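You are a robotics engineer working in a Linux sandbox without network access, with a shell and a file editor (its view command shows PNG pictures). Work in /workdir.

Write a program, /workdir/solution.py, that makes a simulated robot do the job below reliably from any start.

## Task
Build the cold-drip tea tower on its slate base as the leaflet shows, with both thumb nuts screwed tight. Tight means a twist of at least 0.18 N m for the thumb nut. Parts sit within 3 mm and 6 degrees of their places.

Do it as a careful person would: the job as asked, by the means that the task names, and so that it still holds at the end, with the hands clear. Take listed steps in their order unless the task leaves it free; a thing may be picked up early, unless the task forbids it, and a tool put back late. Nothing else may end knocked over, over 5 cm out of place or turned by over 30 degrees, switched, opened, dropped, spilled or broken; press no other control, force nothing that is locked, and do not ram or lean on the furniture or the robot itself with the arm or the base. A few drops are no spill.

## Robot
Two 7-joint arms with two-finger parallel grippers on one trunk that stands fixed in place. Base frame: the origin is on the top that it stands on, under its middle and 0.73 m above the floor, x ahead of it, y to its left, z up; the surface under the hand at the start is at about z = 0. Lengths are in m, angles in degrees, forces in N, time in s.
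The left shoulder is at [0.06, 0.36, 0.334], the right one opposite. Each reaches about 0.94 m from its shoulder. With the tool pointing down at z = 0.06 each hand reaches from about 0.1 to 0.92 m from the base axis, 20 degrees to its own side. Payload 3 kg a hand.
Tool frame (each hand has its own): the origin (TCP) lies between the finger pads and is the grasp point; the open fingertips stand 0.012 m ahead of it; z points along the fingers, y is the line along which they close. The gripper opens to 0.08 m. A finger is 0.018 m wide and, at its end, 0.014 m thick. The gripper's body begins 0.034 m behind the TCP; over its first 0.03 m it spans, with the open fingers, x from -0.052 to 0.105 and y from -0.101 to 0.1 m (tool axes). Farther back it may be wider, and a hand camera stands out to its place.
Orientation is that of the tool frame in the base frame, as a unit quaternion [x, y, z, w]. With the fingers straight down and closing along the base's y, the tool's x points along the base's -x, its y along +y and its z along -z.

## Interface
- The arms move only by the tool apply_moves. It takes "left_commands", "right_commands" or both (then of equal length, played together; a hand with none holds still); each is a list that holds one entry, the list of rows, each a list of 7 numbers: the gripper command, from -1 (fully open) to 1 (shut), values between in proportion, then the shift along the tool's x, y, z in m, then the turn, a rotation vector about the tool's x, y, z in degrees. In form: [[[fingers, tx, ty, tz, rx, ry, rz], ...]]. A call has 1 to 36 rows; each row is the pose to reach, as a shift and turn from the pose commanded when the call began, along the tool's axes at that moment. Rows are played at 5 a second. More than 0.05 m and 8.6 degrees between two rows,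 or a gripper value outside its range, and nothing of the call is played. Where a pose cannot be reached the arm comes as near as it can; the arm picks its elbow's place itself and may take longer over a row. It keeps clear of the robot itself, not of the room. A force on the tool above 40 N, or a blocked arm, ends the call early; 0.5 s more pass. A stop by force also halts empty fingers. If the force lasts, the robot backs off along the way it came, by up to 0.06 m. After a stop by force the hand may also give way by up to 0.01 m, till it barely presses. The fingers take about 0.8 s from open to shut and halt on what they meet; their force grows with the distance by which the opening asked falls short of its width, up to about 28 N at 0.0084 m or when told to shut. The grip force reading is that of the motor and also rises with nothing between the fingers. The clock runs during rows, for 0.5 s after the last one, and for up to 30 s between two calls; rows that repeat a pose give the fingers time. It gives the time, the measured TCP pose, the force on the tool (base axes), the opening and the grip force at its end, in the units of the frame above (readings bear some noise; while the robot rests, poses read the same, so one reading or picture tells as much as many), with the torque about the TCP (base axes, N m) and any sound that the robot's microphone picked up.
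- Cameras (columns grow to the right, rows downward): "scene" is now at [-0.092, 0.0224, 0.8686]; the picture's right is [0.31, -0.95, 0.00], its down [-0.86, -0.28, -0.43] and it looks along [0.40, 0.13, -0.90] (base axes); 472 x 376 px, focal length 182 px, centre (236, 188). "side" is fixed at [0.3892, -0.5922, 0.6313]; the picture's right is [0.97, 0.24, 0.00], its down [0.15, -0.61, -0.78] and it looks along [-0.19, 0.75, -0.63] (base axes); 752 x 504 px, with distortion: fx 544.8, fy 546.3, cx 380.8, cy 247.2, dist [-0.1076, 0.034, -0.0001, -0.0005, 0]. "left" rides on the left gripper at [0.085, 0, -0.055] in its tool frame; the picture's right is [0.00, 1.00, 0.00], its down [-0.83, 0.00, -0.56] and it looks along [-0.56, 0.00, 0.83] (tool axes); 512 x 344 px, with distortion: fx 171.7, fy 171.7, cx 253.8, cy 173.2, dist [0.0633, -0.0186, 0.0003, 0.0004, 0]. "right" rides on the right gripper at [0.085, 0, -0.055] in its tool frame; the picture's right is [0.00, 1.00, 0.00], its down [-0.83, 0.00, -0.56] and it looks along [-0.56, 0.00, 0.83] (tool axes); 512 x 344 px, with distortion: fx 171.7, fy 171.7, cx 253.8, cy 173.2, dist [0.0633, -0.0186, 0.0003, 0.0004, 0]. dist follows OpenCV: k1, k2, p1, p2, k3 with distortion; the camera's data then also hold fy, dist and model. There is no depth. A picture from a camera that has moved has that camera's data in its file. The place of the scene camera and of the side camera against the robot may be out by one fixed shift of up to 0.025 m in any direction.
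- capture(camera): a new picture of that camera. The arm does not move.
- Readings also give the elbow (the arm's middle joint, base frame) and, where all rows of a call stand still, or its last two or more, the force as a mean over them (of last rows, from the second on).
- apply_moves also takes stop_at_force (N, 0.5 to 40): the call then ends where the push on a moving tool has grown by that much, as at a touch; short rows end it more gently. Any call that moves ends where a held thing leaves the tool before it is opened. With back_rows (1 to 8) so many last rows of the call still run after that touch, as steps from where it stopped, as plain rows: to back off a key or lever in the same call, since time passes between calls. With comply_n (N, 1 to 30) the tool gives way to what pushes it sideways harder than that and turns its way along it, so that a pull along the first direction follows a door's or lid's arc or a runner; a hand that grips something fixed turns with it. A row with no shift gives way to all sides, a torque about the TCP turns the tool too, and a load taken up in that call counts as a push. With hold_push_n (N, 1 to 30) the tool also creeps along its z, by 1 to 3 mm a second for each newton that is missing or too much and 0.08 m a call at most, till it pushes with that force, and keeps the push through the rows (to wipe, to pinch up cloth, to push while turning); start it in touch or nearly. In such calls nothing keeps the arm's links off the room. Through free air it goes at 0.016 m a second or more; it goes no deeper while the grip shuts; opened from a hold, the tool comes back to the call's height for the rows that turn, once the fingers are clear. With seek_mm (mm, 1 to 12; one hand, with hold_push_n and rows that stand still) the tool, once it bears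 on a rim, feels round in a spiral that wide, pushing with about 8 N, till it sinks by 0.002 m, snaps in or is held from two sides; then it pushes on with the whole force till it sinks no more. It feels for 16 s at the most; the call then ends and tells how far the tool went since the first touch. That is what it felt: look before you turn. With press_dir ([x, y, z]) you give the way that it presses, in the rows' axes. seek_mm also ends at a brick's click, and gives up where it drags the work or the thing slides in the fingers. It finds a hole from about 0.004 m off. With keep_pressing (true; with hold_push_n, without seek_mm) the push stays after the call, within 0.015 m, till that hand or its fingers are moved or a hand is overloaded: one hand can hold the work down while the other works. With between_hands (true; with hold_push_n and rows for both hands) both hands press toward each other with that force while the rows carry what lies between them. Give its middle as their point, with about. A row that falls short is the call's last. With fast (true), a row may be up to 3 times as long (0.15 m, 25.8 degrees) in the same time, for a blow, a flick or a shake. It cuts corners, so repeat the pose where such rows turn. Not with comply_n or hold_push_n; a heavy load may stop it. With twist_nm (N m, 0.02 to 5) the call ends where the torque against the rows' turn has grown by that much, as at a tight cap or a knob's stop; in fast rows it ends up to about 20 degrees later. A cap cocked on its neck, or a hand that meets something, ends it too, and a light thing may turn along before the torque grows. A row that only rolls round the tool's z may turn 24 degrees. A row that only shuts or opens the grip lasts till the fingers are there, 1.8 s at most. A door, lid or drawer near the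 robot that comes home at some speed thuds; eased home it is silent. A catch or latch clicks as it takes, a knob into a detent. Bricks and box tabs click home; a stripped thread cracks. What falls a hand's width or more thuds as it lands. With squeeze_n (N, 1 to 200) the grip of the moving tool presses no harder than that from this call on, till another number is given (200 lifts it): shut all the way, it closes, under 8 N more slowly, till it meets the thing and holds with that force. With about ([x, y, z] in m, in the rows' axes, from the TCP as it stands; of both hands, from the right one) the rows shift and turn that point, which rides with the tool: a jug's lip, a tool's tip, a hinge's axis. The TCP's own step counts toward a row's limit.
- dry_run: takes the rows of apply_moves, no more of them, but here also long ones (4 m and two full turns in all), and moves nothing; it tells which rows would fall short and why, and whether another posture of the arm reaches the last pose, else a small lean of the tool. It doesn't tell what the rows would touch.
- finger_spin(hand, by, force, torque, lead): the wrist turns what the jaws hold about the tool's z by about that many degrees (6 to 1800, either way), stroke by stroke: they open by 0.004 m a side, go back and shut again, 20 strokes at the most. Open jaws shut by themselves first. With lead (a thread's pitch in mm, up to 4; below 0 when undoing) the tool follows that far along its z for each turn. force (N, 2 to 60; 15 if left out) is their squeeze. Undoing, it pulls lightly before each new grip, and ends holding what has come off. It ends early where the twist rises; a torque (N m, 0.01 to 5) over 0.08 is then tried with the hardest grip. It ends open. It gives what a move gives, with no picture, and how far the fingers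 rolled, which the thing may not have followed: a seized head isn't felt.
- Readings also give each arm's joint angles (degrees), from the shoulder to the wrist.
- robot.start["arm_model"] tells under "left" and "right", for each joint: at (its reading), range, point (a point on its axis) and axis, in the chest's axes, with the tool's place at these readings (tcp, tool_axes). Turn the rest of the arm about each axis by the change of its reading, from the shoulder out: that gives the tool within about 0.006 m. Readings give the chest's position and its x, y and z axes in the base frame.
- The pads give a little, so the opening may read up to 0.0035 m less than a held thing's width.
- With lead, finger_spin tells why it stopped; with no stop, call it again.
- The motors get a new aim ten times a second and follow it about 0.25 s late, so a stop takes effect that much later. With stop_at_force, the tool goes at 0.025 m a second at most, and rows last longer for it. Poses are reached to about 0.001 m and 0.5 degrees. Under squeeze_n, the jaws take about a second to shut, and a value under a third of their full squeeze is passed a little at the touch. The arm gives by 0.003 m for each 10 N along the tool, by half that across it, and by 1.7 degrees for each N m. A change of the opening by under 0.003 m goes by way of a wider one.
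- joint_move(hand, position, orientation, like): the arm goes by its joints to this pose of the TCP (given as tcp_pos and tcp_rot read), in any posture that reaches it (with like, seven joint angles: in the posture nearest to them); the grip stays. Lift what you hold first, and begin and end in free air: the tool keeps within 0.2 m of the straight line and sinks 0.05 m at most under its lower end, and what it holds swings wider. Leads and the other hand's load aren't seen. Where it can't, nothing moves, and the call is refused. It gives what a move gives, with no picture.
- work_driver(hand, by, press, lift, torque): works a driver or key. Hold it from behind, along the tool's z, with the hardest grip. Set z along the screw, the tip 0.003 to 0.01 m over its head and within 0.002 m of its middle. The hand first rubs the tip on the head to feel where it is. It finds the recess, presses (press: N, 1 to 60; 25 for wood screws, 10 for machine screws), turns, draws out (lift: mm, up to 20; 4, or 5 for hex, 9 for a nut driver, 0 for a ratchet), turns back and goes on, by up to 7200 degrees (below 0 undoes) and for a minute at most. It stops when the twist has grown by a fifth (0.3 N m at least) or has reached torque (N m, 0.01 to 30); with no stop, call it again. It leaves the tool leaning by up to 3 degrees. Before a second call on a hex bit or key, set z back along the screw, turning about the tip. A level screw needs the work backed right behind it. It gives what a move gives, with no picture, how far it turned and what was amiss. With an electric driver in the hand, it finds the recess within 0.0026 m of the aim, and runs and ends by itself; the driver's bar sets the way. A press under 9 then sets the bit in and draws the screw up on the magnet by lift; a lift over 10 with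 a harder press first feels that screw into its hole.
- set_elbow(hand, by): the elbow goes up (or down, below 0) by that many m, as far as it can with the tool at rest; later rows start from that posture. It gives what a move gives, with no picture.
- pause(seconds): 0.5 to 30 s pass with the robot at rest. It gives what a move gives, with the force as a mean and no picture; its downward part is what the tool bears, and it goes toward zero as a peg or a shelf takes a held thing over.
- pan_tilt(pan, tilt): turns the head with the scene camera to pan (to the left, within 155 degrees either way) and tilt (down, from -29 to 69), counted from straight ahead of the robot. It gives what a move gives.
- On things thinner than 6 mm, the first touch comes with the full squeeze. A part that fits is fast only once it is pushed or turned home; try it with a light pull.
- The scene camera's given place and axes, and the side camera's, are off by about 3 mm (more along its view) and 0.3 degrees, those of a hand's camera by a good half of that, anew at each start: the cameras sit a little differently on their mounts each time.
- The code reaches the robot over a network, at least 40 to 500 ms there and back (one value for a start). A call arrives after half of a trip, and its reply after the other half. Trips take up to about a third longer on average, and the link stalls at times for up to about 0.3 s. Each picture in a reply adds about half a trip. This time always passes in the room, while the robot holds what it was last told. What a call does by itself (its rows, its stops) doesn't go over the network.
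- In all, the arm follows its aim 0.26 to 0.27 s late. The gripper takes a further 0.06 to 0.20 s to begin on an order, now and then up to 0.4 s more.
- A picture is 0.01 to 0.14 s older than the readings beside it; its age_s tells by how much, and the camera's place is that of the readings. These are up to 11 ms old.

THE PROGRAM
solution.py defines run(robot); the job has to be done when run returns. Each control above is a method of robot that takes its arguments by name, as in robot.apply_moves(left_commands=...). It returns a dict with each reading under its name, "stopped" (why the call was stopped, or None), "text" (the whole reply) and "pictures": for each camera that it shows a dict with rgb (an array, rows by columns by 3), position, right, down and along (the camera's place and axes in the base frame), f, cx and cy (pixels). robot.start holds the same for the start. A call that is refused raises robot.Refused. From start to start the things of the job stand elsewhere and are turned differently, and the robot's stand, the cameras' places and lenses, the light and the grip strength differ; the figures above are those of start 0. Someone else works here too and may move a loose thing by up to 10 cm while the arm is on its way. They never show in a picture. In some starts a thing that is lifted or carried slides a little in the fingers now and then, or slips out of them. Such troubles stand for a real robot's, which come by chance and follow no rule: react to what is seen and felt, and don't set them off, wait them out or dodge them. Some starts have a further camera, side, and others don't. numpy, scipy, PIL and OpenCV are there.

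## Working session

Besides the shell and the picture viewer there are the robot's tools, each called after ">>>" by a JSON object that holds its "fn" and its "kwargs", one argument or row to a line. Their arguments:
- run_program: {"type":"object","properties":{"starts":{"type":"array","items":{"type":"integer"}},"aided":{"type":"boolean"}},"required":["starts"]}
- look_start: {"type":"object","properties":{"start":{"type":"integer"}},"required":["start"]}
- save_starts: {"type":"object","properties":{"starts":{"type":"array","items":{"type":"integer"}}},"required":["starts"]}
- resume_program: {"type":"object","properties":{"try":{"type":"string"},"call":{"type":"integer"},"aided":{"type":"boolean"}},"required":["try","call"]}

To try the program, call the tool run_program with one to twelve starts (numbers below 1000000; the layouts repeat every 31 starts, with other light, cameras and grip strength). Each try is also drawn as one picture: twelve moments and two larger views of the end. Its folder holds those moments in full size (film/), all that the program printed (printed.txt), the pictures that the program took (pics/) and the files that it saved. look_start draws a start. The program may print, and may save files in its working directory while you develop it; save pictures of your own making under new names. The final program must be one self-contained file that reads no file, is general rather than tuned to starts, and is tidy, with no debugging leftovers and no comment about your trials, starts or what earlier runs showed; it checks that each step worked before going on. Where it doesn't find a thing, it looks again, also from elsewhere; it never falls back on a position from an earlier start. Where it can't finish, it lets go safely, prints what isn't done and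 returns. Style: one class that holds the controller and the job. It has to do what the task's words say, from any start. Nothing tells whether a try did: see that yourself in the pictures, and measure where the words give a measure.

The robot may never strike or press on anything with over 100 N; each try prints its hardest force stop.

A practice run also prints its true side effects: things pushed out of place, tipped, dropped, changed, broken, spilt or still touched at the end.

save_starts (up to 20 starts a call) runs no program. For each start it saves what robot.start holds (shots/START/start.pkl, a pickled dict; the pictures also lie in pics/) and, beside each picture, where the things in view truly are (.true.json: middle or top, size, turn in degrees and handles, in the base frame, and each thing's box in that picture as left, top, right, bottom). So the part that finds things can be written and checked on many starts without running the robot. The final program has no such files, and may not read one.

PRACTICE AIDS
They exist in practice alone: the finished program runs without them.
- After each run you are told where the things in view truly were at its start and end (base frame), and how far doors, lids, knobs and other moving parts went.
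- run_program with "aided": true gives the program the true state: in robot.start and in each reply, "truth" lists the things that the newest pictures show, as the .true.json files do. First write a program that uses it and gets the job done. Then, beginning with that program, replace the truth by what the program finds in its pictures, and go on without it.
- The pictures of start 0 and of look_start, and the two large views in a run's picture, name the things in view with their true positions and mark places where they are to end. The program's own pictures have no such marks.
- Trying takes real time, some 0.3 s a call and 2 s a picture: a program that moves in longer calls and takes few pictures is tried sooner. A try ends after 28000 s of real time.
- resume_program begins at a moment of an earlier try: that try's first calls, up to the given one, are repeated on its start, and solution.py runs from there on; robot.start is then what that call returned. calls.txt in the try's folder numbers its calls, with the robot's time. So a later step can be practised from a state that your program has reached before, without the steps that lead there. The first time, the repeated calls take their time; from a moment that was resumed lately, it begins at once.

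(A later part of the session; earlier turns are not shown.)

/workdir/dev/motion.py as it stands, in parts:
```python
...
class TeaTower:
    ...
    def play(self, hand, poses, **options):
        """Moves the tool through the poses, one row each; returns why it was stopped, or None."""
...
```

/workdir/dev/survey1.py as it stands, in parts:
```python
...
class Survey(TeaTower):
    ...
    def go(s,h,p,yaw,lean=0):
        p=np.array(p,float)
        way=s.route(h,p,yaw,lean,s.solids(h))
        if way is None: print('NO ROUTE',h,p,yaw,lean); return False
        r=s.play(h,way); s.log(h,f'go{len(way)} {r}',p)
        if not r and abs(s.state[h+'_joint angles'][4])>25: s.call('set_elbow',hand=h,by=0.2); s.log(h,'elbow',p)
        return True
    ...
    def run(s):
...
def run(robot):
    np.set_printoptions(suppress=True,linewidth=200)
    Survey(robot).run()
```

>>> {"fn": "run_program", "kwargs": {
  "starts": [0,1,2,3,4,5],
  "aided": true
}}

```text
start 0: the program ran to its end; ended at 69 s after 30 calls; force stops 0; side effects: none; picture: runs/007_start0/film.png
truly, at the start (base frame, m): slate base middle [0.312, 0.151, 0.07], turned 3.0 degrees; carafe middle [0.395, 0.427, 0.04], turned 48.0 degrees; pillar middle [0.485, 0.234, 0.045], turned -172.0 degrees; pillar middle [0.32, -0.097, 0.045], turned 85.0 degrees; yoke middle [0.407, 0.312, 0.007], turned -3.0 degrees; leaf chamber middle [0.209, 0.353, 0.034], turned 102.0 degrees; filter middle [0.097, 0.07, 0.039], turned 20.0 degrees; drip valve middle [0.319, -0.002, 0.02], turned 145.0 degrees; water globe middle [0.475, 0.122, 0.037], turned -102.0 degrees; globe lid middle [0.432, -0.155, 0.014], turned 94.0 degrees; thumb nut middle [0.155, 0.198, 0.011], turned 64.0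 degrees; thumb nut middle [0.18, -0.154, 0.011], turned -154.0 degrees; leaflet middle [0.645, 0.164, 0.133], turned -92.0 degrees
truly, at the end (base frame, m): slate base middle [0.312, 0.151, 0.07], turned 3.0 degrees; carafe middle [0.395, 0.427, 0.04], turned 48.0 degrees; pillar middle [0.485, 0.234, 0.045], turned -172.0 degrees; pillar middle [0.32, -0.097, 0.045], turned 85.0 degrees; yoke middle [0.407, 0.312, 0.007], turned -3.0 degrees; leaf chamber middle [0.209, 0.353, 0.034], turned 102.0 degrees; filter middle [0.097, 0.07, 0.039], turned 20.0 degrees; drip valve middle [0.319, -0.002, 0.02], turned 145.0 degrees; water globe middle [0.475, 0.122, 0.037], turned -102.0 degrees; globe lid middle [0.432, -0.155, 0.014], turned 94.0 degrees; thumb nut middle [0.155, 0.198, 0.011], turned 64.0 degrees; thumb nut middle [0.18, -0.154, 0.011], turned -154.0 degrees; leaflet middle [0.645, 0.164, 0.133], turned -92.0 degrees
   7.7 r go22 None      p [ 300.9 -639.9  360.1] e [0.9 0.1 0.1] F [-0.5, 0.7, 0.4] w 0.0798 q [-19 -37 -26 146 -16  69  15]
   9.9 l go7 None       p [511.2 420.8 328.5] e [1.5 0.8 1.6] F [-0.1, 1.3, 0.5] w 0.0799 q [ -2   6  -4 110  -3  98  -6]
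  12.9 l go9 None       p [289.4 451.4 325.9] e [-0.3  1.4 -1. ] F [-1.1, -0.2, 0.9] w 0.0799 q [ -7 -32  -7 149 -10  97 -10]
  17.3 l go16 None      p [229.6  71.4 328.9] e [ 1.5 -0.5  2. ] F [-0.1, 0.2, 0.0] w 0.0799 q [ 26 -17  28 133  11  96   3]
  20.4 l go10 None      p [488.3 106.2 327.1] e [ 1.  -0.2  0.2] F [0.7, -0.1, -0.5] w 0.0799 q [ 13  14  17 100   2 100  10]
  25.4 l go19 None      p [290.6 124.2 232.6] e [ 0.4 -0.5  1.5] F [-0.9, 0.0, 0.7] w 0.0799 q [ 36 -31  15 164  -3  47 -79]
  32.7 l go30 None      p [332.5 177.4 230.7] e [-1.3  0.1 -0.4] F [1.0, 0.0, 0.1] w 0.0799 q [  4 -33  28 163  31  53  58]
  34.0 l elbow          p [332.3 177.4 230.6] e [-1.5  0.1 -0.5] F [1.2, 0.3, 0.0] w 0.0799 q [ 12 -31  20 164  26  51  62]
  38.4 l go16 None      p [346.2 121.8 184.8] e [-0.4 -0.5 -0.2] F [0.8, -0.1, -0.8] w 0.0799 q [ 24 -16  17 160   8  34  -6]
  43.6 l go20 None      p [299.5 639.6 361.6] e [-0.5 -0.4  1.6] F [0.1, 0.4, -0.6] w 0.0799 q [-30 -35 -18 146 -11  68  10]
  48.1 r go18 None      p [ 488.8 -197.9  326.8] e [-0.9  2.1 -0.1] F [0.2, -0.3, 1.1] w 0.0798 q [ 16   6   1 110   9  97  15]
  51.5 r go11 None      p [ 227.4 -124.5  328.1] e [-0.7 -2.6  1.2] F [-1.3, -0.7, 0.9] w 0.0798 q [ 35 -24  15 141   7  96   1]
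  55.5 r go14 None      p [342.8 136.6 228.9] e [ 0.2  0.7 -2.2] F [-0.3, 0.5, 0.8] w 0.0798 q [ 37  12  22 120   7  50  80]
  62.6 r go30 None      p [282.2 166.  231.4] e [ 0.8 -0.1  0.3] F [-0.2, 0.2, -0.5] w 0.0798 q [ 30  15  42 119 -25  54 -68]
  63.7 r elbow          p [282.  165.9 231.2] e [ 0.6 -0.2  0.1] F [-0.6, -0.4, -0.3] w 0.0798 q [ 30  15  42 119 -25  54 -68]
  68.1 r go16 None      p [330.4 191.1 185.2] e [-1.5 -0.3  0.2] F [0.4, 0.2, 0.4] w 0.0798 q [ 38  24  27 112 -15  47  10]

start 1: the program ran to its end; ended at 63 s after 29 calls; force stops 0; side effects: none; picture: runs/007_start1/film.png
truly, at the start (base frame, m): slate base middle [0.296, 0.108, 0.07], turned 90.0 degrees; carafe middle [0.121, 0.073, 0.04], turned 7.0 degrees; pillar middle [0.328, -0.049, 0.045], turned 52.0 degrees; pillar middle [0.239, -0.243, 0.045], turned 56.0 degrees; yoke middle [0.229, 0.446, 0.007], turned -100.0 degrees; leaf chamber middle [0.413, 0.025, 0.034], turned -135.0 degrees; filter middle [0.095, 0.207, 0.039], turned 161.0 degrees; drip valve middle [0.235, -0.16, 0.02], turned -64.0 degrees; water globe middle [0.35, -0.156, 0.037], turned -148.0 degrees; globe lid middle [0.498, -0.177, 0.014], turned 94.0 degrees; thumb nut middle [0.194, 0.12, 0.011], turned 116.0 degrees; thumb nut middle [0.122, -0.18, 0.011], turned 64.0 degrees; leaflet middle [0.587, 0.11, 0.133], turned -91.0 degrees
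truly, at the end (base frame, m): slate base middle [0.296, 0.108, 0.07], turned 90.0 degrees; carafe middle [0.121, 0.073, 0.04], turned 7.0 degrees; pillar middle [0.328, -0.049, 0.045], turned 52.0 degrees; pillar middle [0.239, -0.243, 0.045], turned 56.0 degrees; yoke middle [0.229, 0.446, 0.007], turned -100.0 degrees; leaf chamber middle [0.413, 0.025, 0.034], turned -135.0 degrees; filter middle [0.095, 0.207, 0.039], turned 161.0 degrees; drip valve middle [0.235, -0.16, 0.02], turned -64.0 degrees; water globe middle [0.35, -0.156, 0.037], turned -148.0 degrees; globe lid middle [0.498, -0.177, 0.014], turned 94.0 degrees; thumb nut middle [0.194, 0.12, 0.011], turned 116.0 degrees; thumb nut middle [0.122, -0.18, 0.011], turned 64.0 degrees; leaflet middle [0.587, 0.11, 0.133], turned -91.0 degrees
   6.7 r go18 None      p [ 300.7 -636.7  363. ] e [0.7 3.3 3. ] F [0.2, -0.1, 0.2] w 0.0798 q [-26 -36 -20 146 -12  68  12]
   9.0 l go8 None       p [509.4 417.4 328. ] e [-0.3 -2.6  1.1] F [1.2, 0.5, 0.0] w 0.0801 q [  0   6  -6 110  -3  98  -6]
  11.5 l go9 None       p [287.9 449.7 327.8] e [-1.8 -0.3  0.9] F [0.0, -0.5, 0.5] w 0.0801 q [ -5 -33  -8 149 -11  97  -9]
  15.7 l go16 None      p [229.5  72.6 330.2] e [1.4 0.7 3.3] F [0.8, -0.3, -0.2] w 0.0801 q [ 28 -17  26 134  11  96   3]
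  18.4 l go10 None      p [488.9 108.3 323.1] e [ 1.6  1.9 -3.8] F [0.4, 0.3, -0.9] w 0.0801 q [ 15  14  15 100   2 100  10]
  23.4 l go21 None      p [267.8  80.8 232.5] e [-3.3 -3.9  1.4] F [-0.4, 0.7, -0.7] w 0.0801 q [ 40 -27  18 161  -3  46 -78]
  30.3 l go30 None      p [322.9 132.8 229.7] e [ 2.   1.5 -1.4] F [-0.3, 0.3, 0.2] w 0.0801 q [ 11 -28  28 160  30  52  59]
  31.4 l elbow          p [322.9 132.7 229.8] e [ 2.   1.4 -1.3] F [-0.3, -0.6, 0.2] w 0.0801 q [ 18 -27  20 160  25  50  62]
  35.6 l go16 None      p [326.4  74.9 185.3] e [-0.4 -0.3  0.3] F [0.1, -0.4, -0.5] w 0.0801 q [ 29 -13  19 157   7  35  -4]
  40.8 l go22 None      p [301.  640.8 357.3] e [ 1.   0.8 -2.7] F [0.3, 1.1, 0.1] w 0.0801 q [-26 -35 -20 146 -12  68  11]
  45.0 r go18 None      p [ 490.  -200.6  326.8] e [ 0.3 -0.6 -0.1] F [-0.2, -0.5, -0.5] w 0.0798 q [  9   6   8 110   8  97  15]
  48.0 r go11 None      p [ 227.6 -124.   325.2] e [-0.5 -2.1 -1.7] F [0.1, 0.3, -1.1] w 0.0798 q [ 27 -25  22 141   9  96  -2]
  51.7 r go14 None      p [326.8  92.9 230.5] e [ 0.3  0.3 -0.6] F [-0.9, -0.3, 0.3] w 0.0798 q [ 24   5  33 129  10  48  78]
  58.5 r go30 None      p [265.7 125.  232.6] e [0.2 1.6 1.5] F [-0.8, -0.3, -0.1] w 0.0798 q [ 22   7  48 128 -19  50 -71]
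  62.5 r go16 None      p [315.9 146.4 185.6] e [-0.4 -1.8  0.6] F [-0.5, 0.1, 0.1] w 0.0798 q [ 30  17  34 123 -14  44  10]

start 2: the program ran to its end; ended at 68 s after 28 calls; force stops 0; side effects: none; picture: runs/007_start2/film.png
truly, at the start (base frame, m): slate base middle [0.415, 0.029, 0.07], turned -95.0 degrees; carafe middle [0.197, 0.429, 0.04], turned 31.0 degrees; pillar middle [0.289, 0.376, 0.045], turned -99.0 degrees; pillar middle [0.256, 0.164, 0.045], turned -118.0 degrees; yoke middle [0.467, 0.272, 0.007], turned -87.0 degrees; leaf chamber middle [0.369, 0.349, 0.034], turned 106.0 degrees; filter middle [0.239, -0.186, 0.039], turned -93.0 degrees; drip valve middle [0.581, -0.24, 0.02], turned 98.0 degrees; water globe middle [0.269, -0.038, 0.037], turned -64.0 degrees; globe lid middle [0.254, -0.293, 0.014], turned 156.0 degrees; thumb nut middle [0.11, 0.199, 0.011], turned 121.0 degrees; thumb nut middle [0.284, 0.105, 0.011], turned 59.0 degrees; leaflet middle [0.627, 0.123, 0.133], turned -90.0 degrees
truly, at the end (base frame, m): slate base middle [0.415, 0.029, 0.07], turned -95.0 degrees; carafe middle [0.197, 0.429, 0.04], turned 31.0 degrees; pillar middle [0.289, 0.376, 0.045], turned -99.0 degrees; pillar middle [0.256, 0.164, 0.045], turned -118.0 degrees; yoke middle [0.467, 0.272, 0.007], turned -87.0 degrees; leaf chamber middle [0.369, 0.349, 0.034], turned 106.0 degrees; filter middle [0.239, -0.186, 0.039], turned -93.0 degrees; drip valve middle [0.581, -0.24, 0.02], turned 98.0 degrees; water globe middle [0.269, -0.038, 0.037], turned -64.0 degrees; globe lid middle [0.254, -0.293, 0.014], turned 156.0 degrees; thumb nut middle [0.11, 0.199, 0.011], turned 121.0 degrees; thumb nut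 middle [0.284, 0.105, 0.011], turned 59.0 degrees; leaflet middle [0.627, 0.123, 0.133], turned -90.0 degrees
   6.3 r go17 None      p [ 298.7 -640.4  359.6] e [-1.3 -0.4 -0.4] F [-0.3, -0.3, 0.1] w 0.0799 q [-27 -36 -20 146 -12  68  11]
   9.5 l go12 None      p [507.7 420.  328. ] e [-2.   0.   1.1] F [-0.9, 1.3, 0.9] w 0.0799 q [ -2   5  -4 110  -3  98  -6]
  12.2 l go8 None       p [290.5 451.5 326.3] e [ 0.8  1.5 -0.6] F [0.5, 0.7, 0.2] w 0.0799 q [ -6 -32  -8 148 -10  97 -10]
  16.6 l go16 None      p [229.   69.5 328.6] e [ 0.9 -2.4  1.7] F [-0.8, 0.3, -0.1] w 0.0799 q [ 26 -16  28 133  11  96   4]
  19.8 l go10 None      p [485.4 107.5 325.3] e [-1.9  1.1 -1.6] F [-0.2, 0.1, -0.2] w 0.0799 q [ 14  13  16 101   2 100  10]
  24.9 l go20 None      p [394.4   2.2 231.9] e [ 2.7 -1.8  0.8] F [0.0, -0.2, 0.9] w 0.0799 q [ 22  -1  27 136 -13  47 -74]
  32.1 l go30 None      p [436.5  54.1 230.3] e [-1.8  0.1 -0.8] F [0.8, 0.4, -0.3] w 0.0799 q [ 17  -2  20 137  15  47  73]
  36.5 l go16 None      p [449.3  -0.7 185.3] e [1.4 1.  0.3] F [-0.5, 0.5, 0.0] w 0.0799 q [ 18  10  25 131  -7  40   5]
  43.3 l go28 None      p [299.3 640.8 359.9] e [-0.7  0.8 -0.1] F [-0.9, -0.8, 0.4] w 0.0799 q [-32 -35 -16 146 -10  68   8]
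  47.9 r go19 None      p [ 492.1 -200.7  328. ] e [ 2.4 -0.7  1.1] F [-0.1, -0.4, 0.0] w 0.0799 q [  8   6   8 110   8  97  16]
  51.3 r go11 None      p [ 228.7 -122.   328.1] e [ 0.6 -0.1  1.2] F [-0.4, -1.1, -0.3] w 0.0799 q [ 27 -24  23 140   9  97  -2]
  55.7 r go16 None      p [438.7   4.2 228.6] e [-1.5 -1.8 -2.5] F [-0.5, -0.6, -0.5] w 0.0799 q [ 16   5  25 129  11  48  77]
  62.9 r go30 None      p [391.1  53.4 232.2] e [1.3 1.4 1.1] F [-0.1, 0.5, 0.1] w 0.0799 q [ 16   6  39 128 -19  50 -71]
  67.2 r go16 None      p [444.4  62.  184.6] e [-0.9 -0.2 -0.4] F [-0.2, 0.8, -0.5] w 0.0799 q [ 22  17  27 122 -11  43   8]

start 3: the program ran to its end; ended at 64 s after 29 calls; force stops 0; side effects: none; picture: runs/007_start3/film.png
truly, at the start (base frame, m): slate base middle [0.227, 0.101, 0.07], turned 93.0 degrees; carafe middle [0.25, 0.487, 0.04], turned -10.0 degrees; pillar middle [0.424, 0.182, 0.045], turned 52.0 degrees; pillar middle [0.127, 0.016, 0.045], turned 76.0 degrees; yoke middle [0.424, 0.434, 0.007], turned 75.0 degrees; leaf chamber middle [0.357, 0.083, 0.034], turned -153.0 degrees; filter middle [0.285, -0.049, 0.039], turned -57.0 degrees; drip valve middle [0.416, -0.329, 0.02], turned -19.0 degrees; water globe middle [0.43, -0.119, 0.037], turned -140.0 degrees; globe lid middle [0.45, 0.087, 0.014], turned -70.0 degrees; thumb nut middle [0.36, 0.241, 0.011], turned -100.0 degrees; thumb nut middle [0.269, -0.176, 0.011], turned -134.0 degrees; leaflet middle [0.607, 0.062, 0.133], turned -89.0 degrees
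truly, at the end (base frame, m): slate base middle [0.227, 0.101, 0.07], turned 93.0 degrees; carafe middle [0.25, 0.487, 0.04], turned -10.0 degrees; pillar middle [0.424, 0.182, 0.045], turned 52.0 degrees; pillar middle [0.127, 0.016, 0.045], turned 76.0 degrees; yoke middle [0.424, 0.434, 0.007], turned 75.0 degrees; leaf chamber middle [0.357, 0.083, 0.034], turned -153.0 degrees; filter middle [0.285, -0.049, 0.039], turned -57.0 degrees; drip valve middle [0.416, -0.329, 0.02], turned -19.0 degrees; water globe middle [0.43, -0.119, 0.037], turned -140.0 degrees; globe lid middle [0.45, 0.087, 0.014], turned -70.0 degrees; thumb nut middle [0.36, 0.241, 0.011], turned -100.0 degrees; thumb nut middle [0.269, -0.176, 0.011], turned -134.0 degrees; leaflet middle [0.607, 0.062, 0.133], turned -89.0 degrees
   7.7 r go24 None      p [ 302.8 -641.9  358.4] e [ 2.8 -1.9 -1.6] F [0.8, 0.4, -0.6] w 0.08 q [-23 -36 -23 146 -15  68  13]
   9.7 l go7 None       p [509.4 421.4 326.3] e [-0.3  1.4 -0.6] F [-0.7, 0.0, -0.2] w 0.0799 q [ -1   6  -6 110  -3  98  -6]
  12.1 l go8 None       p [289.7 448.9 326.6] e [-0.  -1.1 -0.3] F [-0.5, -0.1, 0.3] w 0.0799 q [ -5 -32  -8 149 -10  97  -9]
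  16.2 l go16 None      p [228.1  69.3 327.5] e [ 0.  -2.6  0.6] F [0.0, -0.1, 0.1] w 0.0799 q [ 27 -17  27 133  11  96   4]
  19.2 l go11 None      p [488.3 108.  324.4] e [ 1.   1.6 -2.5] F [0.1, 0.0, 0.7] w 0.0799 q [ 14  14  15 100   3 100  10]
  24.5 l go22 None      p [199.8  82.9 230.5] e [ 1.5  0.4 -0.6] F [-0.2, -0.7, -0.2] w 0.0799 q [ 51 -35  19 167   1  48 -82]
  31.4 l go30 None      p [253.6 120.2 230.7] e [-2.1  0.7 -0.4] F [-0.3, -1.1, -0.3] w 0.0799 q [ 16 -40  33 166  36  58  53]
  32.6 l elbow          p [253.4 120.  230.6] e [-2.3  0.5 -0.5] F [0.5, 0.9, 0.5] w 0.0799 q [ 29 -36  20 166  27  53  61]
  36.7 l go16 None      p [251.6  63.5 185. ] e [0.2 0.3 0. ] F [0.2, 0.4, -0.7] w 0.0799 q [ 43 -19  16 164  10  35  -7]
  42.3 l go23 None      p [300.9 636.5 361. ] e [ 0.9 -3.5  1. ] F [0.1, -0.7, 0.6] w 0.0799 q [-23 -37 -23 146 -14  69  13]
  46.6 r go18 None      p [ 491.5 -200.1  327.3] e [ 1.8 -0.1  0.4] F [-0.4, 0.3, -1.0] w 0.08 q [ 13   6   3 110   9  97  15]
  49.6 r go11 None      p [ 228.7 -123.5  328.4] e [ 0.6 -1.6  1.5] F [0.0, 0.5, 0.3] w 0.08 q [ 31 -24  19 141   8  96  -1]
  53.0 r go13 None      p [259.3  90.6 230.3] e [ 0.2  1.2 -0.8] F [0.5, 0.6, 0.1] w 0.08 q [ 29  -1  35 135  14  47  74]
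  59.9 r go30 None      p [194.2 111.1 233.1] e [-0.7 -1.5  2. ] F [0.0, 1.1, -0.2] w 0.08 q [ 34  -2  43 136 -12  47 -75]
  64.0 r go16 None      p [242.7 145.  184.3] e [ 0.4  1.7 -0.7] F [-0.6, 0.8, 0.9] w 0.08 q [ 37  12  34 129 -10  41   7]

start 4: the program ran to its end; ended at 76 s after 29 calls; force stops 0; side effects: none; picture: runs/007_start4/film.png
truly, at the start (base frame, m): slate base middle [0.235, -0.042, 0.07], turned -162.0 degrees; carafe middle [0.284, 0.195, 0.04], turned 60.0 degrees; pillar middle [0.152, 0.203, 0.045], turned -84.0 degrees; pillar middle [0.213, -0.172, 0.045], turned 152.0 degrees; yoke middle [0.475, 0.208, 0.007], turned -87.0 degrees; leaf chamber middle [0.319, 0.352, 0.034], turned 97.0 degrees; filter middle [0.43, -0.17, 0.039], turned 101.0 degrees; drip valve middle [0.37, -0.26, 0.02], turned 7.0 degrees; water globe middle [0.414, -0.061, 0.037], turned 96.0 degrees; globe lid middle [0.278, -0.278, 0.014], turned 162.0 degrees; thumb nut middle [0.429, 0.059, 0.011], turned -24.0 degrees; thumb nut middle [0.547, -0.278, 0.011], turned 107.0 degrees; leaflet middle [0.639, -0.02, 0.133], turned -90.0 degrees
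truly, at the end (base frame, m): slate base middle [0.235, -0.042, 0.07], turned -162.0 degrees; carafe middle [0.284, 0.195, 0.04], turned 60.0 degrees; pillar middle [0.152, 0.203, 0.045], turned -84.0 degrees; pillar middle [0.213, -0.172, 0.045], turned 152.0 degrees; yoke middle [0.475, 0.208, 0.007], turned -87.0 degrees; leaf chamber middle [0.319, 0.352, 0.034], turned 97.0 degrees; filter middle [0.43, -0.17, 0.039], turned 101.0 degrees; drip valve middle [0.37, -0.26, 0.02], turned 7.0 degrees; water globe middle [0.414, -0.061, 0.037], turned 96.0 degrees; globe lid middle [0.278, -0.278, 0.014], turned 162.0 degrees; thumb nut middle [0.429, 0.059, 0.011], turned -24.0 degrees; thumb nut middle [0.547, -0.278, 0.011], turned 107.0 degrees; leaflet middle [0.639, -0.02, 0.133], turned -90.0 degrees
   5.2 r go9 None       p [ 300.5 -641.   359.6] e [ 0.5 -1.  -0.4] F [-0.4, -0.4, -0.1] w 0.08 q [-34 -34 -13 146  -8  67   7]
  10.0 l go19 None      p [509.7 420.1 328.2] e [-0.   0.1  1.3] F [0.8, 0.4, 0.4] w 0.0797 q [  6   6 -13 110  -2  98  -7]
  13.4 l go9 None       p [289.2 449.6 327.8] e [-0.5 -0.4  0.9] F [1.0, 0.1, -0.4] w 0.0797 q [  3 -33 -16 148 -13  98  -5]
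  18.1 l go16 None      p [231.5  72.3 327.3] e [3.4 0.4 0.4] F [-0.3, -1.1, -0.2] w 0.0797 q [ 35 -16  19 134   9  95   5]
  21.7 l go10 None      p [487.1 107.3 326.6] e [-0.2  0.9 -0.3] F [0.9, 0.7, 0.1] w 0.0797 q [ 22  13   7 100   4 100   9]
  28.1 l go24 None      p [204.6 -58.8 230.9] e [ 0.9 -3.2 -0.2] F [0.2, -0.2, 0.4] w 0.0797 q [ 46 -10  28 145  -8  45 -77]
  35.7 l go30 None      p [265.7 -27.1 229.5] e [-0.6  1.3 -1.6] F [-0.1, -1.0, 1.2] w 0.0797 q [ 31 -10  28 145  21  47  68]
  40.5 l go16 None      p [253.1 -84.  184.9] e [ 0.1 -0.7 -0.1] F [0.8, -0.3, 0.3] w 0.0797 q [ 34   3  32 140  -3  37   2]
  48.5 l go32 None      p [300.3 640.  362.7] e [0.3 0.  2.7] F [0.2, 0.0, 0.1] w 0.0797 q [-26 -36 -21 146 -13  68  11]
  53.3 r go19 None      p [ 490.7 -199.3  329.9] e [1.  0.7 3. ] F [-0.3, 0.0, 0.2] w 0.08 q [  1   6  16 110   8  97  16]
  57.0 r go11 None      p [ 227.1 -121.5  325.3] e [-1.   0.4 -1.6] F [-0.4, 0.2, 0.1] w 0.08 q [ 19 -26  30 141  12  97  -4]
  61.4 r go14 None      p [265.  -58.9 231. ] e [ 0.1 -0.4 -0.1] F [-0.9, -0.3, 0.4] w 0.08 q [  8 -30  45 156  38  56  53]
  63.0 r elbow          p [265.5 -58.7 231.3] e [ 0.6 -0.2  0.2] F [0.1, -0.3, 0.3] w 0.08 q [ 26 -25  27 157  27  50  61]
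  70.6 r go30 None      p [204.3 -25.9 230.7] e [-0.8 -0.4 -0.4] F [0.4, -0.2, -0.3] w 0.08 q [ 54 -24  17 159  -4  46 -79]
  75.4 r go16 None      p [257.6  -3.4 184.7] e [ 0.9 -0.8 -0.3] F [-1.0, -0.5, -1.0] w 0.08 q [ 39 -10  23 154   6  35  -5]

start 5: the program ran to its end; ended at 70 s after 30 calls; force stops 0; side effects: none; picture: runs/007_start5/film.png
truly, at the start (base frame, m): slate base middle [0.325, 0.18, 0.07], turned -90.0 degrees; carafe middle [0.178, 0.58, 0.04], turned -117.0 degrees; pillar middle [0.269, 0.421, 0.045], turned 95.0 degrees; pillar middle [0.321, 0.01, 0.045], turned 76.0 degrees; yoke middle [0.479, 0.167, 0.007], turned -88.0 degrees; leaf chamber middle [0.455, 0.339, 0.034], turned 23.0 degrees; filter middle [0.313, -0.113, 0.039], turned -13.0 degrees; drip valve middle [0.138, 0.0, 0.02], turned -66.0 degrees; water globe middle [0.21, 0.099, 0.037], turned 86.0 degrees; globe lid middle [0.394, -0.09, 0.014], turned 36.0 degrees; thumb nut middle [0.329, 0.433, 0.011], turned -140.0 degrees; thumb nut middle [0.472, -0.026, 0.011], turned -72.0 degrees; leaflet middle [0.641, 0.144, 0.133], turned -90.0 degrees
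truly, at the end (base frame, m): slate base middle [0.325, 0.18, 0.07], turned -90.0 degrees; carafe middle [0.178, 0.58, 0.04], turned -117.0 degrees; pillar middle [0.269, 0.421, 0.045], turned 95.0 degrees; pillar middle [0.321, 0.01, 0.045], turned 76.0 degrees; yoke middle [0.479, 0.167, 0.007], turned -88.0 degrees; leaf chamber middle [0.455, 0.339, 0.034], turned 23.0 degrees; filter middle [0.313, -0.113, 0.039], turned -13.0 degrees; drip valve middle [0.138, 0.0, 0.02], turned -66.0 degrees; water globe middle [0.21, 0.099, 0.037], turned 86.0 degrees; globe lid middle [0.394, -0.09, 0.014], turned 36.0 degrees; thumb nut middle [0.329, 0.433, 0.011], turned -140.0 degrees; thumb nut middle [0.472, -0.026, 0.011], turned -72.0 degrees; leaflet middle [0.641, 0.144, 0.133], turned -90.0 degrees
   7.9 r go23 None      p [ 299.2 -640.4  361.5] e [-0.8 -0.4  1.5] F [-0.1, -0.3, 0.7] w 0.0797 q [-26 -36 -21 146 -13  68  12]
  10.1 l go7 None       p [510.9 421.8 327.2] e [1.2 1.8 0.3] F [-0.8, 0.8, 0.5] w 0.0799 q [ -2   6  -5 110  -3  98  -6]
  13.1 l go9 None       p [289.4 449.2 327.5] e [-0.3 -0.8  0.6] F [0.8, 0.1, 0.1] w 0.0799 q [ -6 -32  -8 149 -10  97  -9]
  17.6 l go16 None      p [227.7  70.9 327.1] e [-0.4 -1.   0.2] F [-1.9, 0.5, -0.6] w 0.0799 q [ 27 -17  27 134  11  96   3]
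  21.2 l go11 None      p [486.9 105.6 323.7] e [-0.4 -0.8 -3.2] F [-0.6, 0.7, -0.5] w 0.0799 q [ 14  14  16 100   2 100  11]
  26.3 l go19 None      p [307.9 151.4 233.3] e [ 2.1 -0.3  2.2] F [0.2, 0.1, 0.4] w 0.0799 q [ 33 -32  12 165  -4  48 -78]
  33.6 l go30 None      p [343.6 208.9 231.4] e [-0.6  0.6  0.3] F [0.1, 0.3, 0.0] w 0.0799 q [  0 -34  26 164  30  54  58]
  34.9 l elbow          p [343.5 208.9 231.3] e [-0.7  0.6  0.2] F [0.2, -0.1, 0.2] w 0.0799 q [  9 -32  17 165  24  51  63]
  39.4 l go16 None      p [363.  154.9 185. ] e [0.8 0.2 0. ] F [1.0, -0.1, -0.3] w 0.0799 q [ 22 -16  14 161   7  35  -5]
  44.2 l go18 None      p [297.9 640.3 357.5] e [-2.1  0.3 -2.5] F [-0.3, -0.2, -0.3] w 0.0799 q [-29 -35 -18 147 -11  67  10]
  48.9 r go19 None      p [ 489.9 -199.8  329.2] e [0.2 0.2 2.3] F [-1.1, 0.3, 0.1] w 0.0797 q [  9   5   7 110   9  97  15]
  52.3 r go11 None      p [ 228.2 -122.5  328.6] e [ 0.1 -0.6  1.7] F [-0.5, -0.2, 0.1] w 0.0797 q [ 28 -24  22 140   9  97  -2]
  56.3 r go14 None      p [355.6 164.1 227.6] e [-0.1 -0.9 -3.5] F [0.0, 0.2, -0.4] w 0.0797 q [ 33  18  27 113   2  52  84]
  63.6 r go30 None      p [294.1 195.1 232.6] e [-0.2  0.1  1.5] F [-0.2, 0.7, -0.2] w 0.0797 q [ 25  23  48 111 -33  58 -64]
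  64.9 r elbow          p [294.2 195.6 232.1] e [-0.1  0.6  1. ] F [0.5, -0.3, 0.4] w 0.0797 q [ 34  20  39 112 -28  56 -67]
  69.3 r go16 None      p [344.6 220.4 185.3] e [-0.2  0.   0.3] F [0.5, -0.4, 0.2] w 0.0797 q [ 42  28  24 104 -15  50  10]
```

```bash
ls -lt --time-style=full-iso /workdir/runs | head
```

```text
total 40
drwxr-xr-x 4 agent agent 4096 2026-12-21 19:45:53.158081142 +0000 007_start0
drwxr-xr-x 4 agent agent 4096 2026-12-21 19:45:51.906081097 +0000 007_start3
drwxr-xr-x 4 agent agent 4096 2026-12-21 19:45:34.218080465 +0000 007_start4
drwxr-xr-x 4 agent agent 4096 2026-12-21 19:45:29.366080291 +0000 007_start5
drwxr-xr-x 4 agent agent 4096 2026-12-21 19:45:28.622080265 +0000 007_start2
drwxr-xr-x 4 agent agent 4096 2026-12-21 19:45:25.506080153 +0000 007_start1
drwxr-xr-x 4 agent agent 4096 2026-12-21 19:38:02.874064323 +0000 006_start11
drwxr-xr-x 4 agent agent 4096 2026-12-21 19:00:20.041983398 +0000 005_start0
drwxr-xr-x 4 agent agent 4096 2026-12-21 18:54:29.241970853 +0000 004_start0
```

```bash
cd /workdir; python3 - <<'E'
s=open('dev/survey1.py').read()
s=s.replace("r=s.play(h,way);","r=s.play(h,way+way[-1:]*2);")
s=s.replace("    Survey(robot).run()","    import contextlib\n    with open('log.txt','w') as f, contextlib.redirect_stdout(f): Survey(robot).run()")
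open('dev/survey1.py','w').write(s)
E
cat dev/motion.py dev/survey1.py > solution.py
```

```text
(no output)
```

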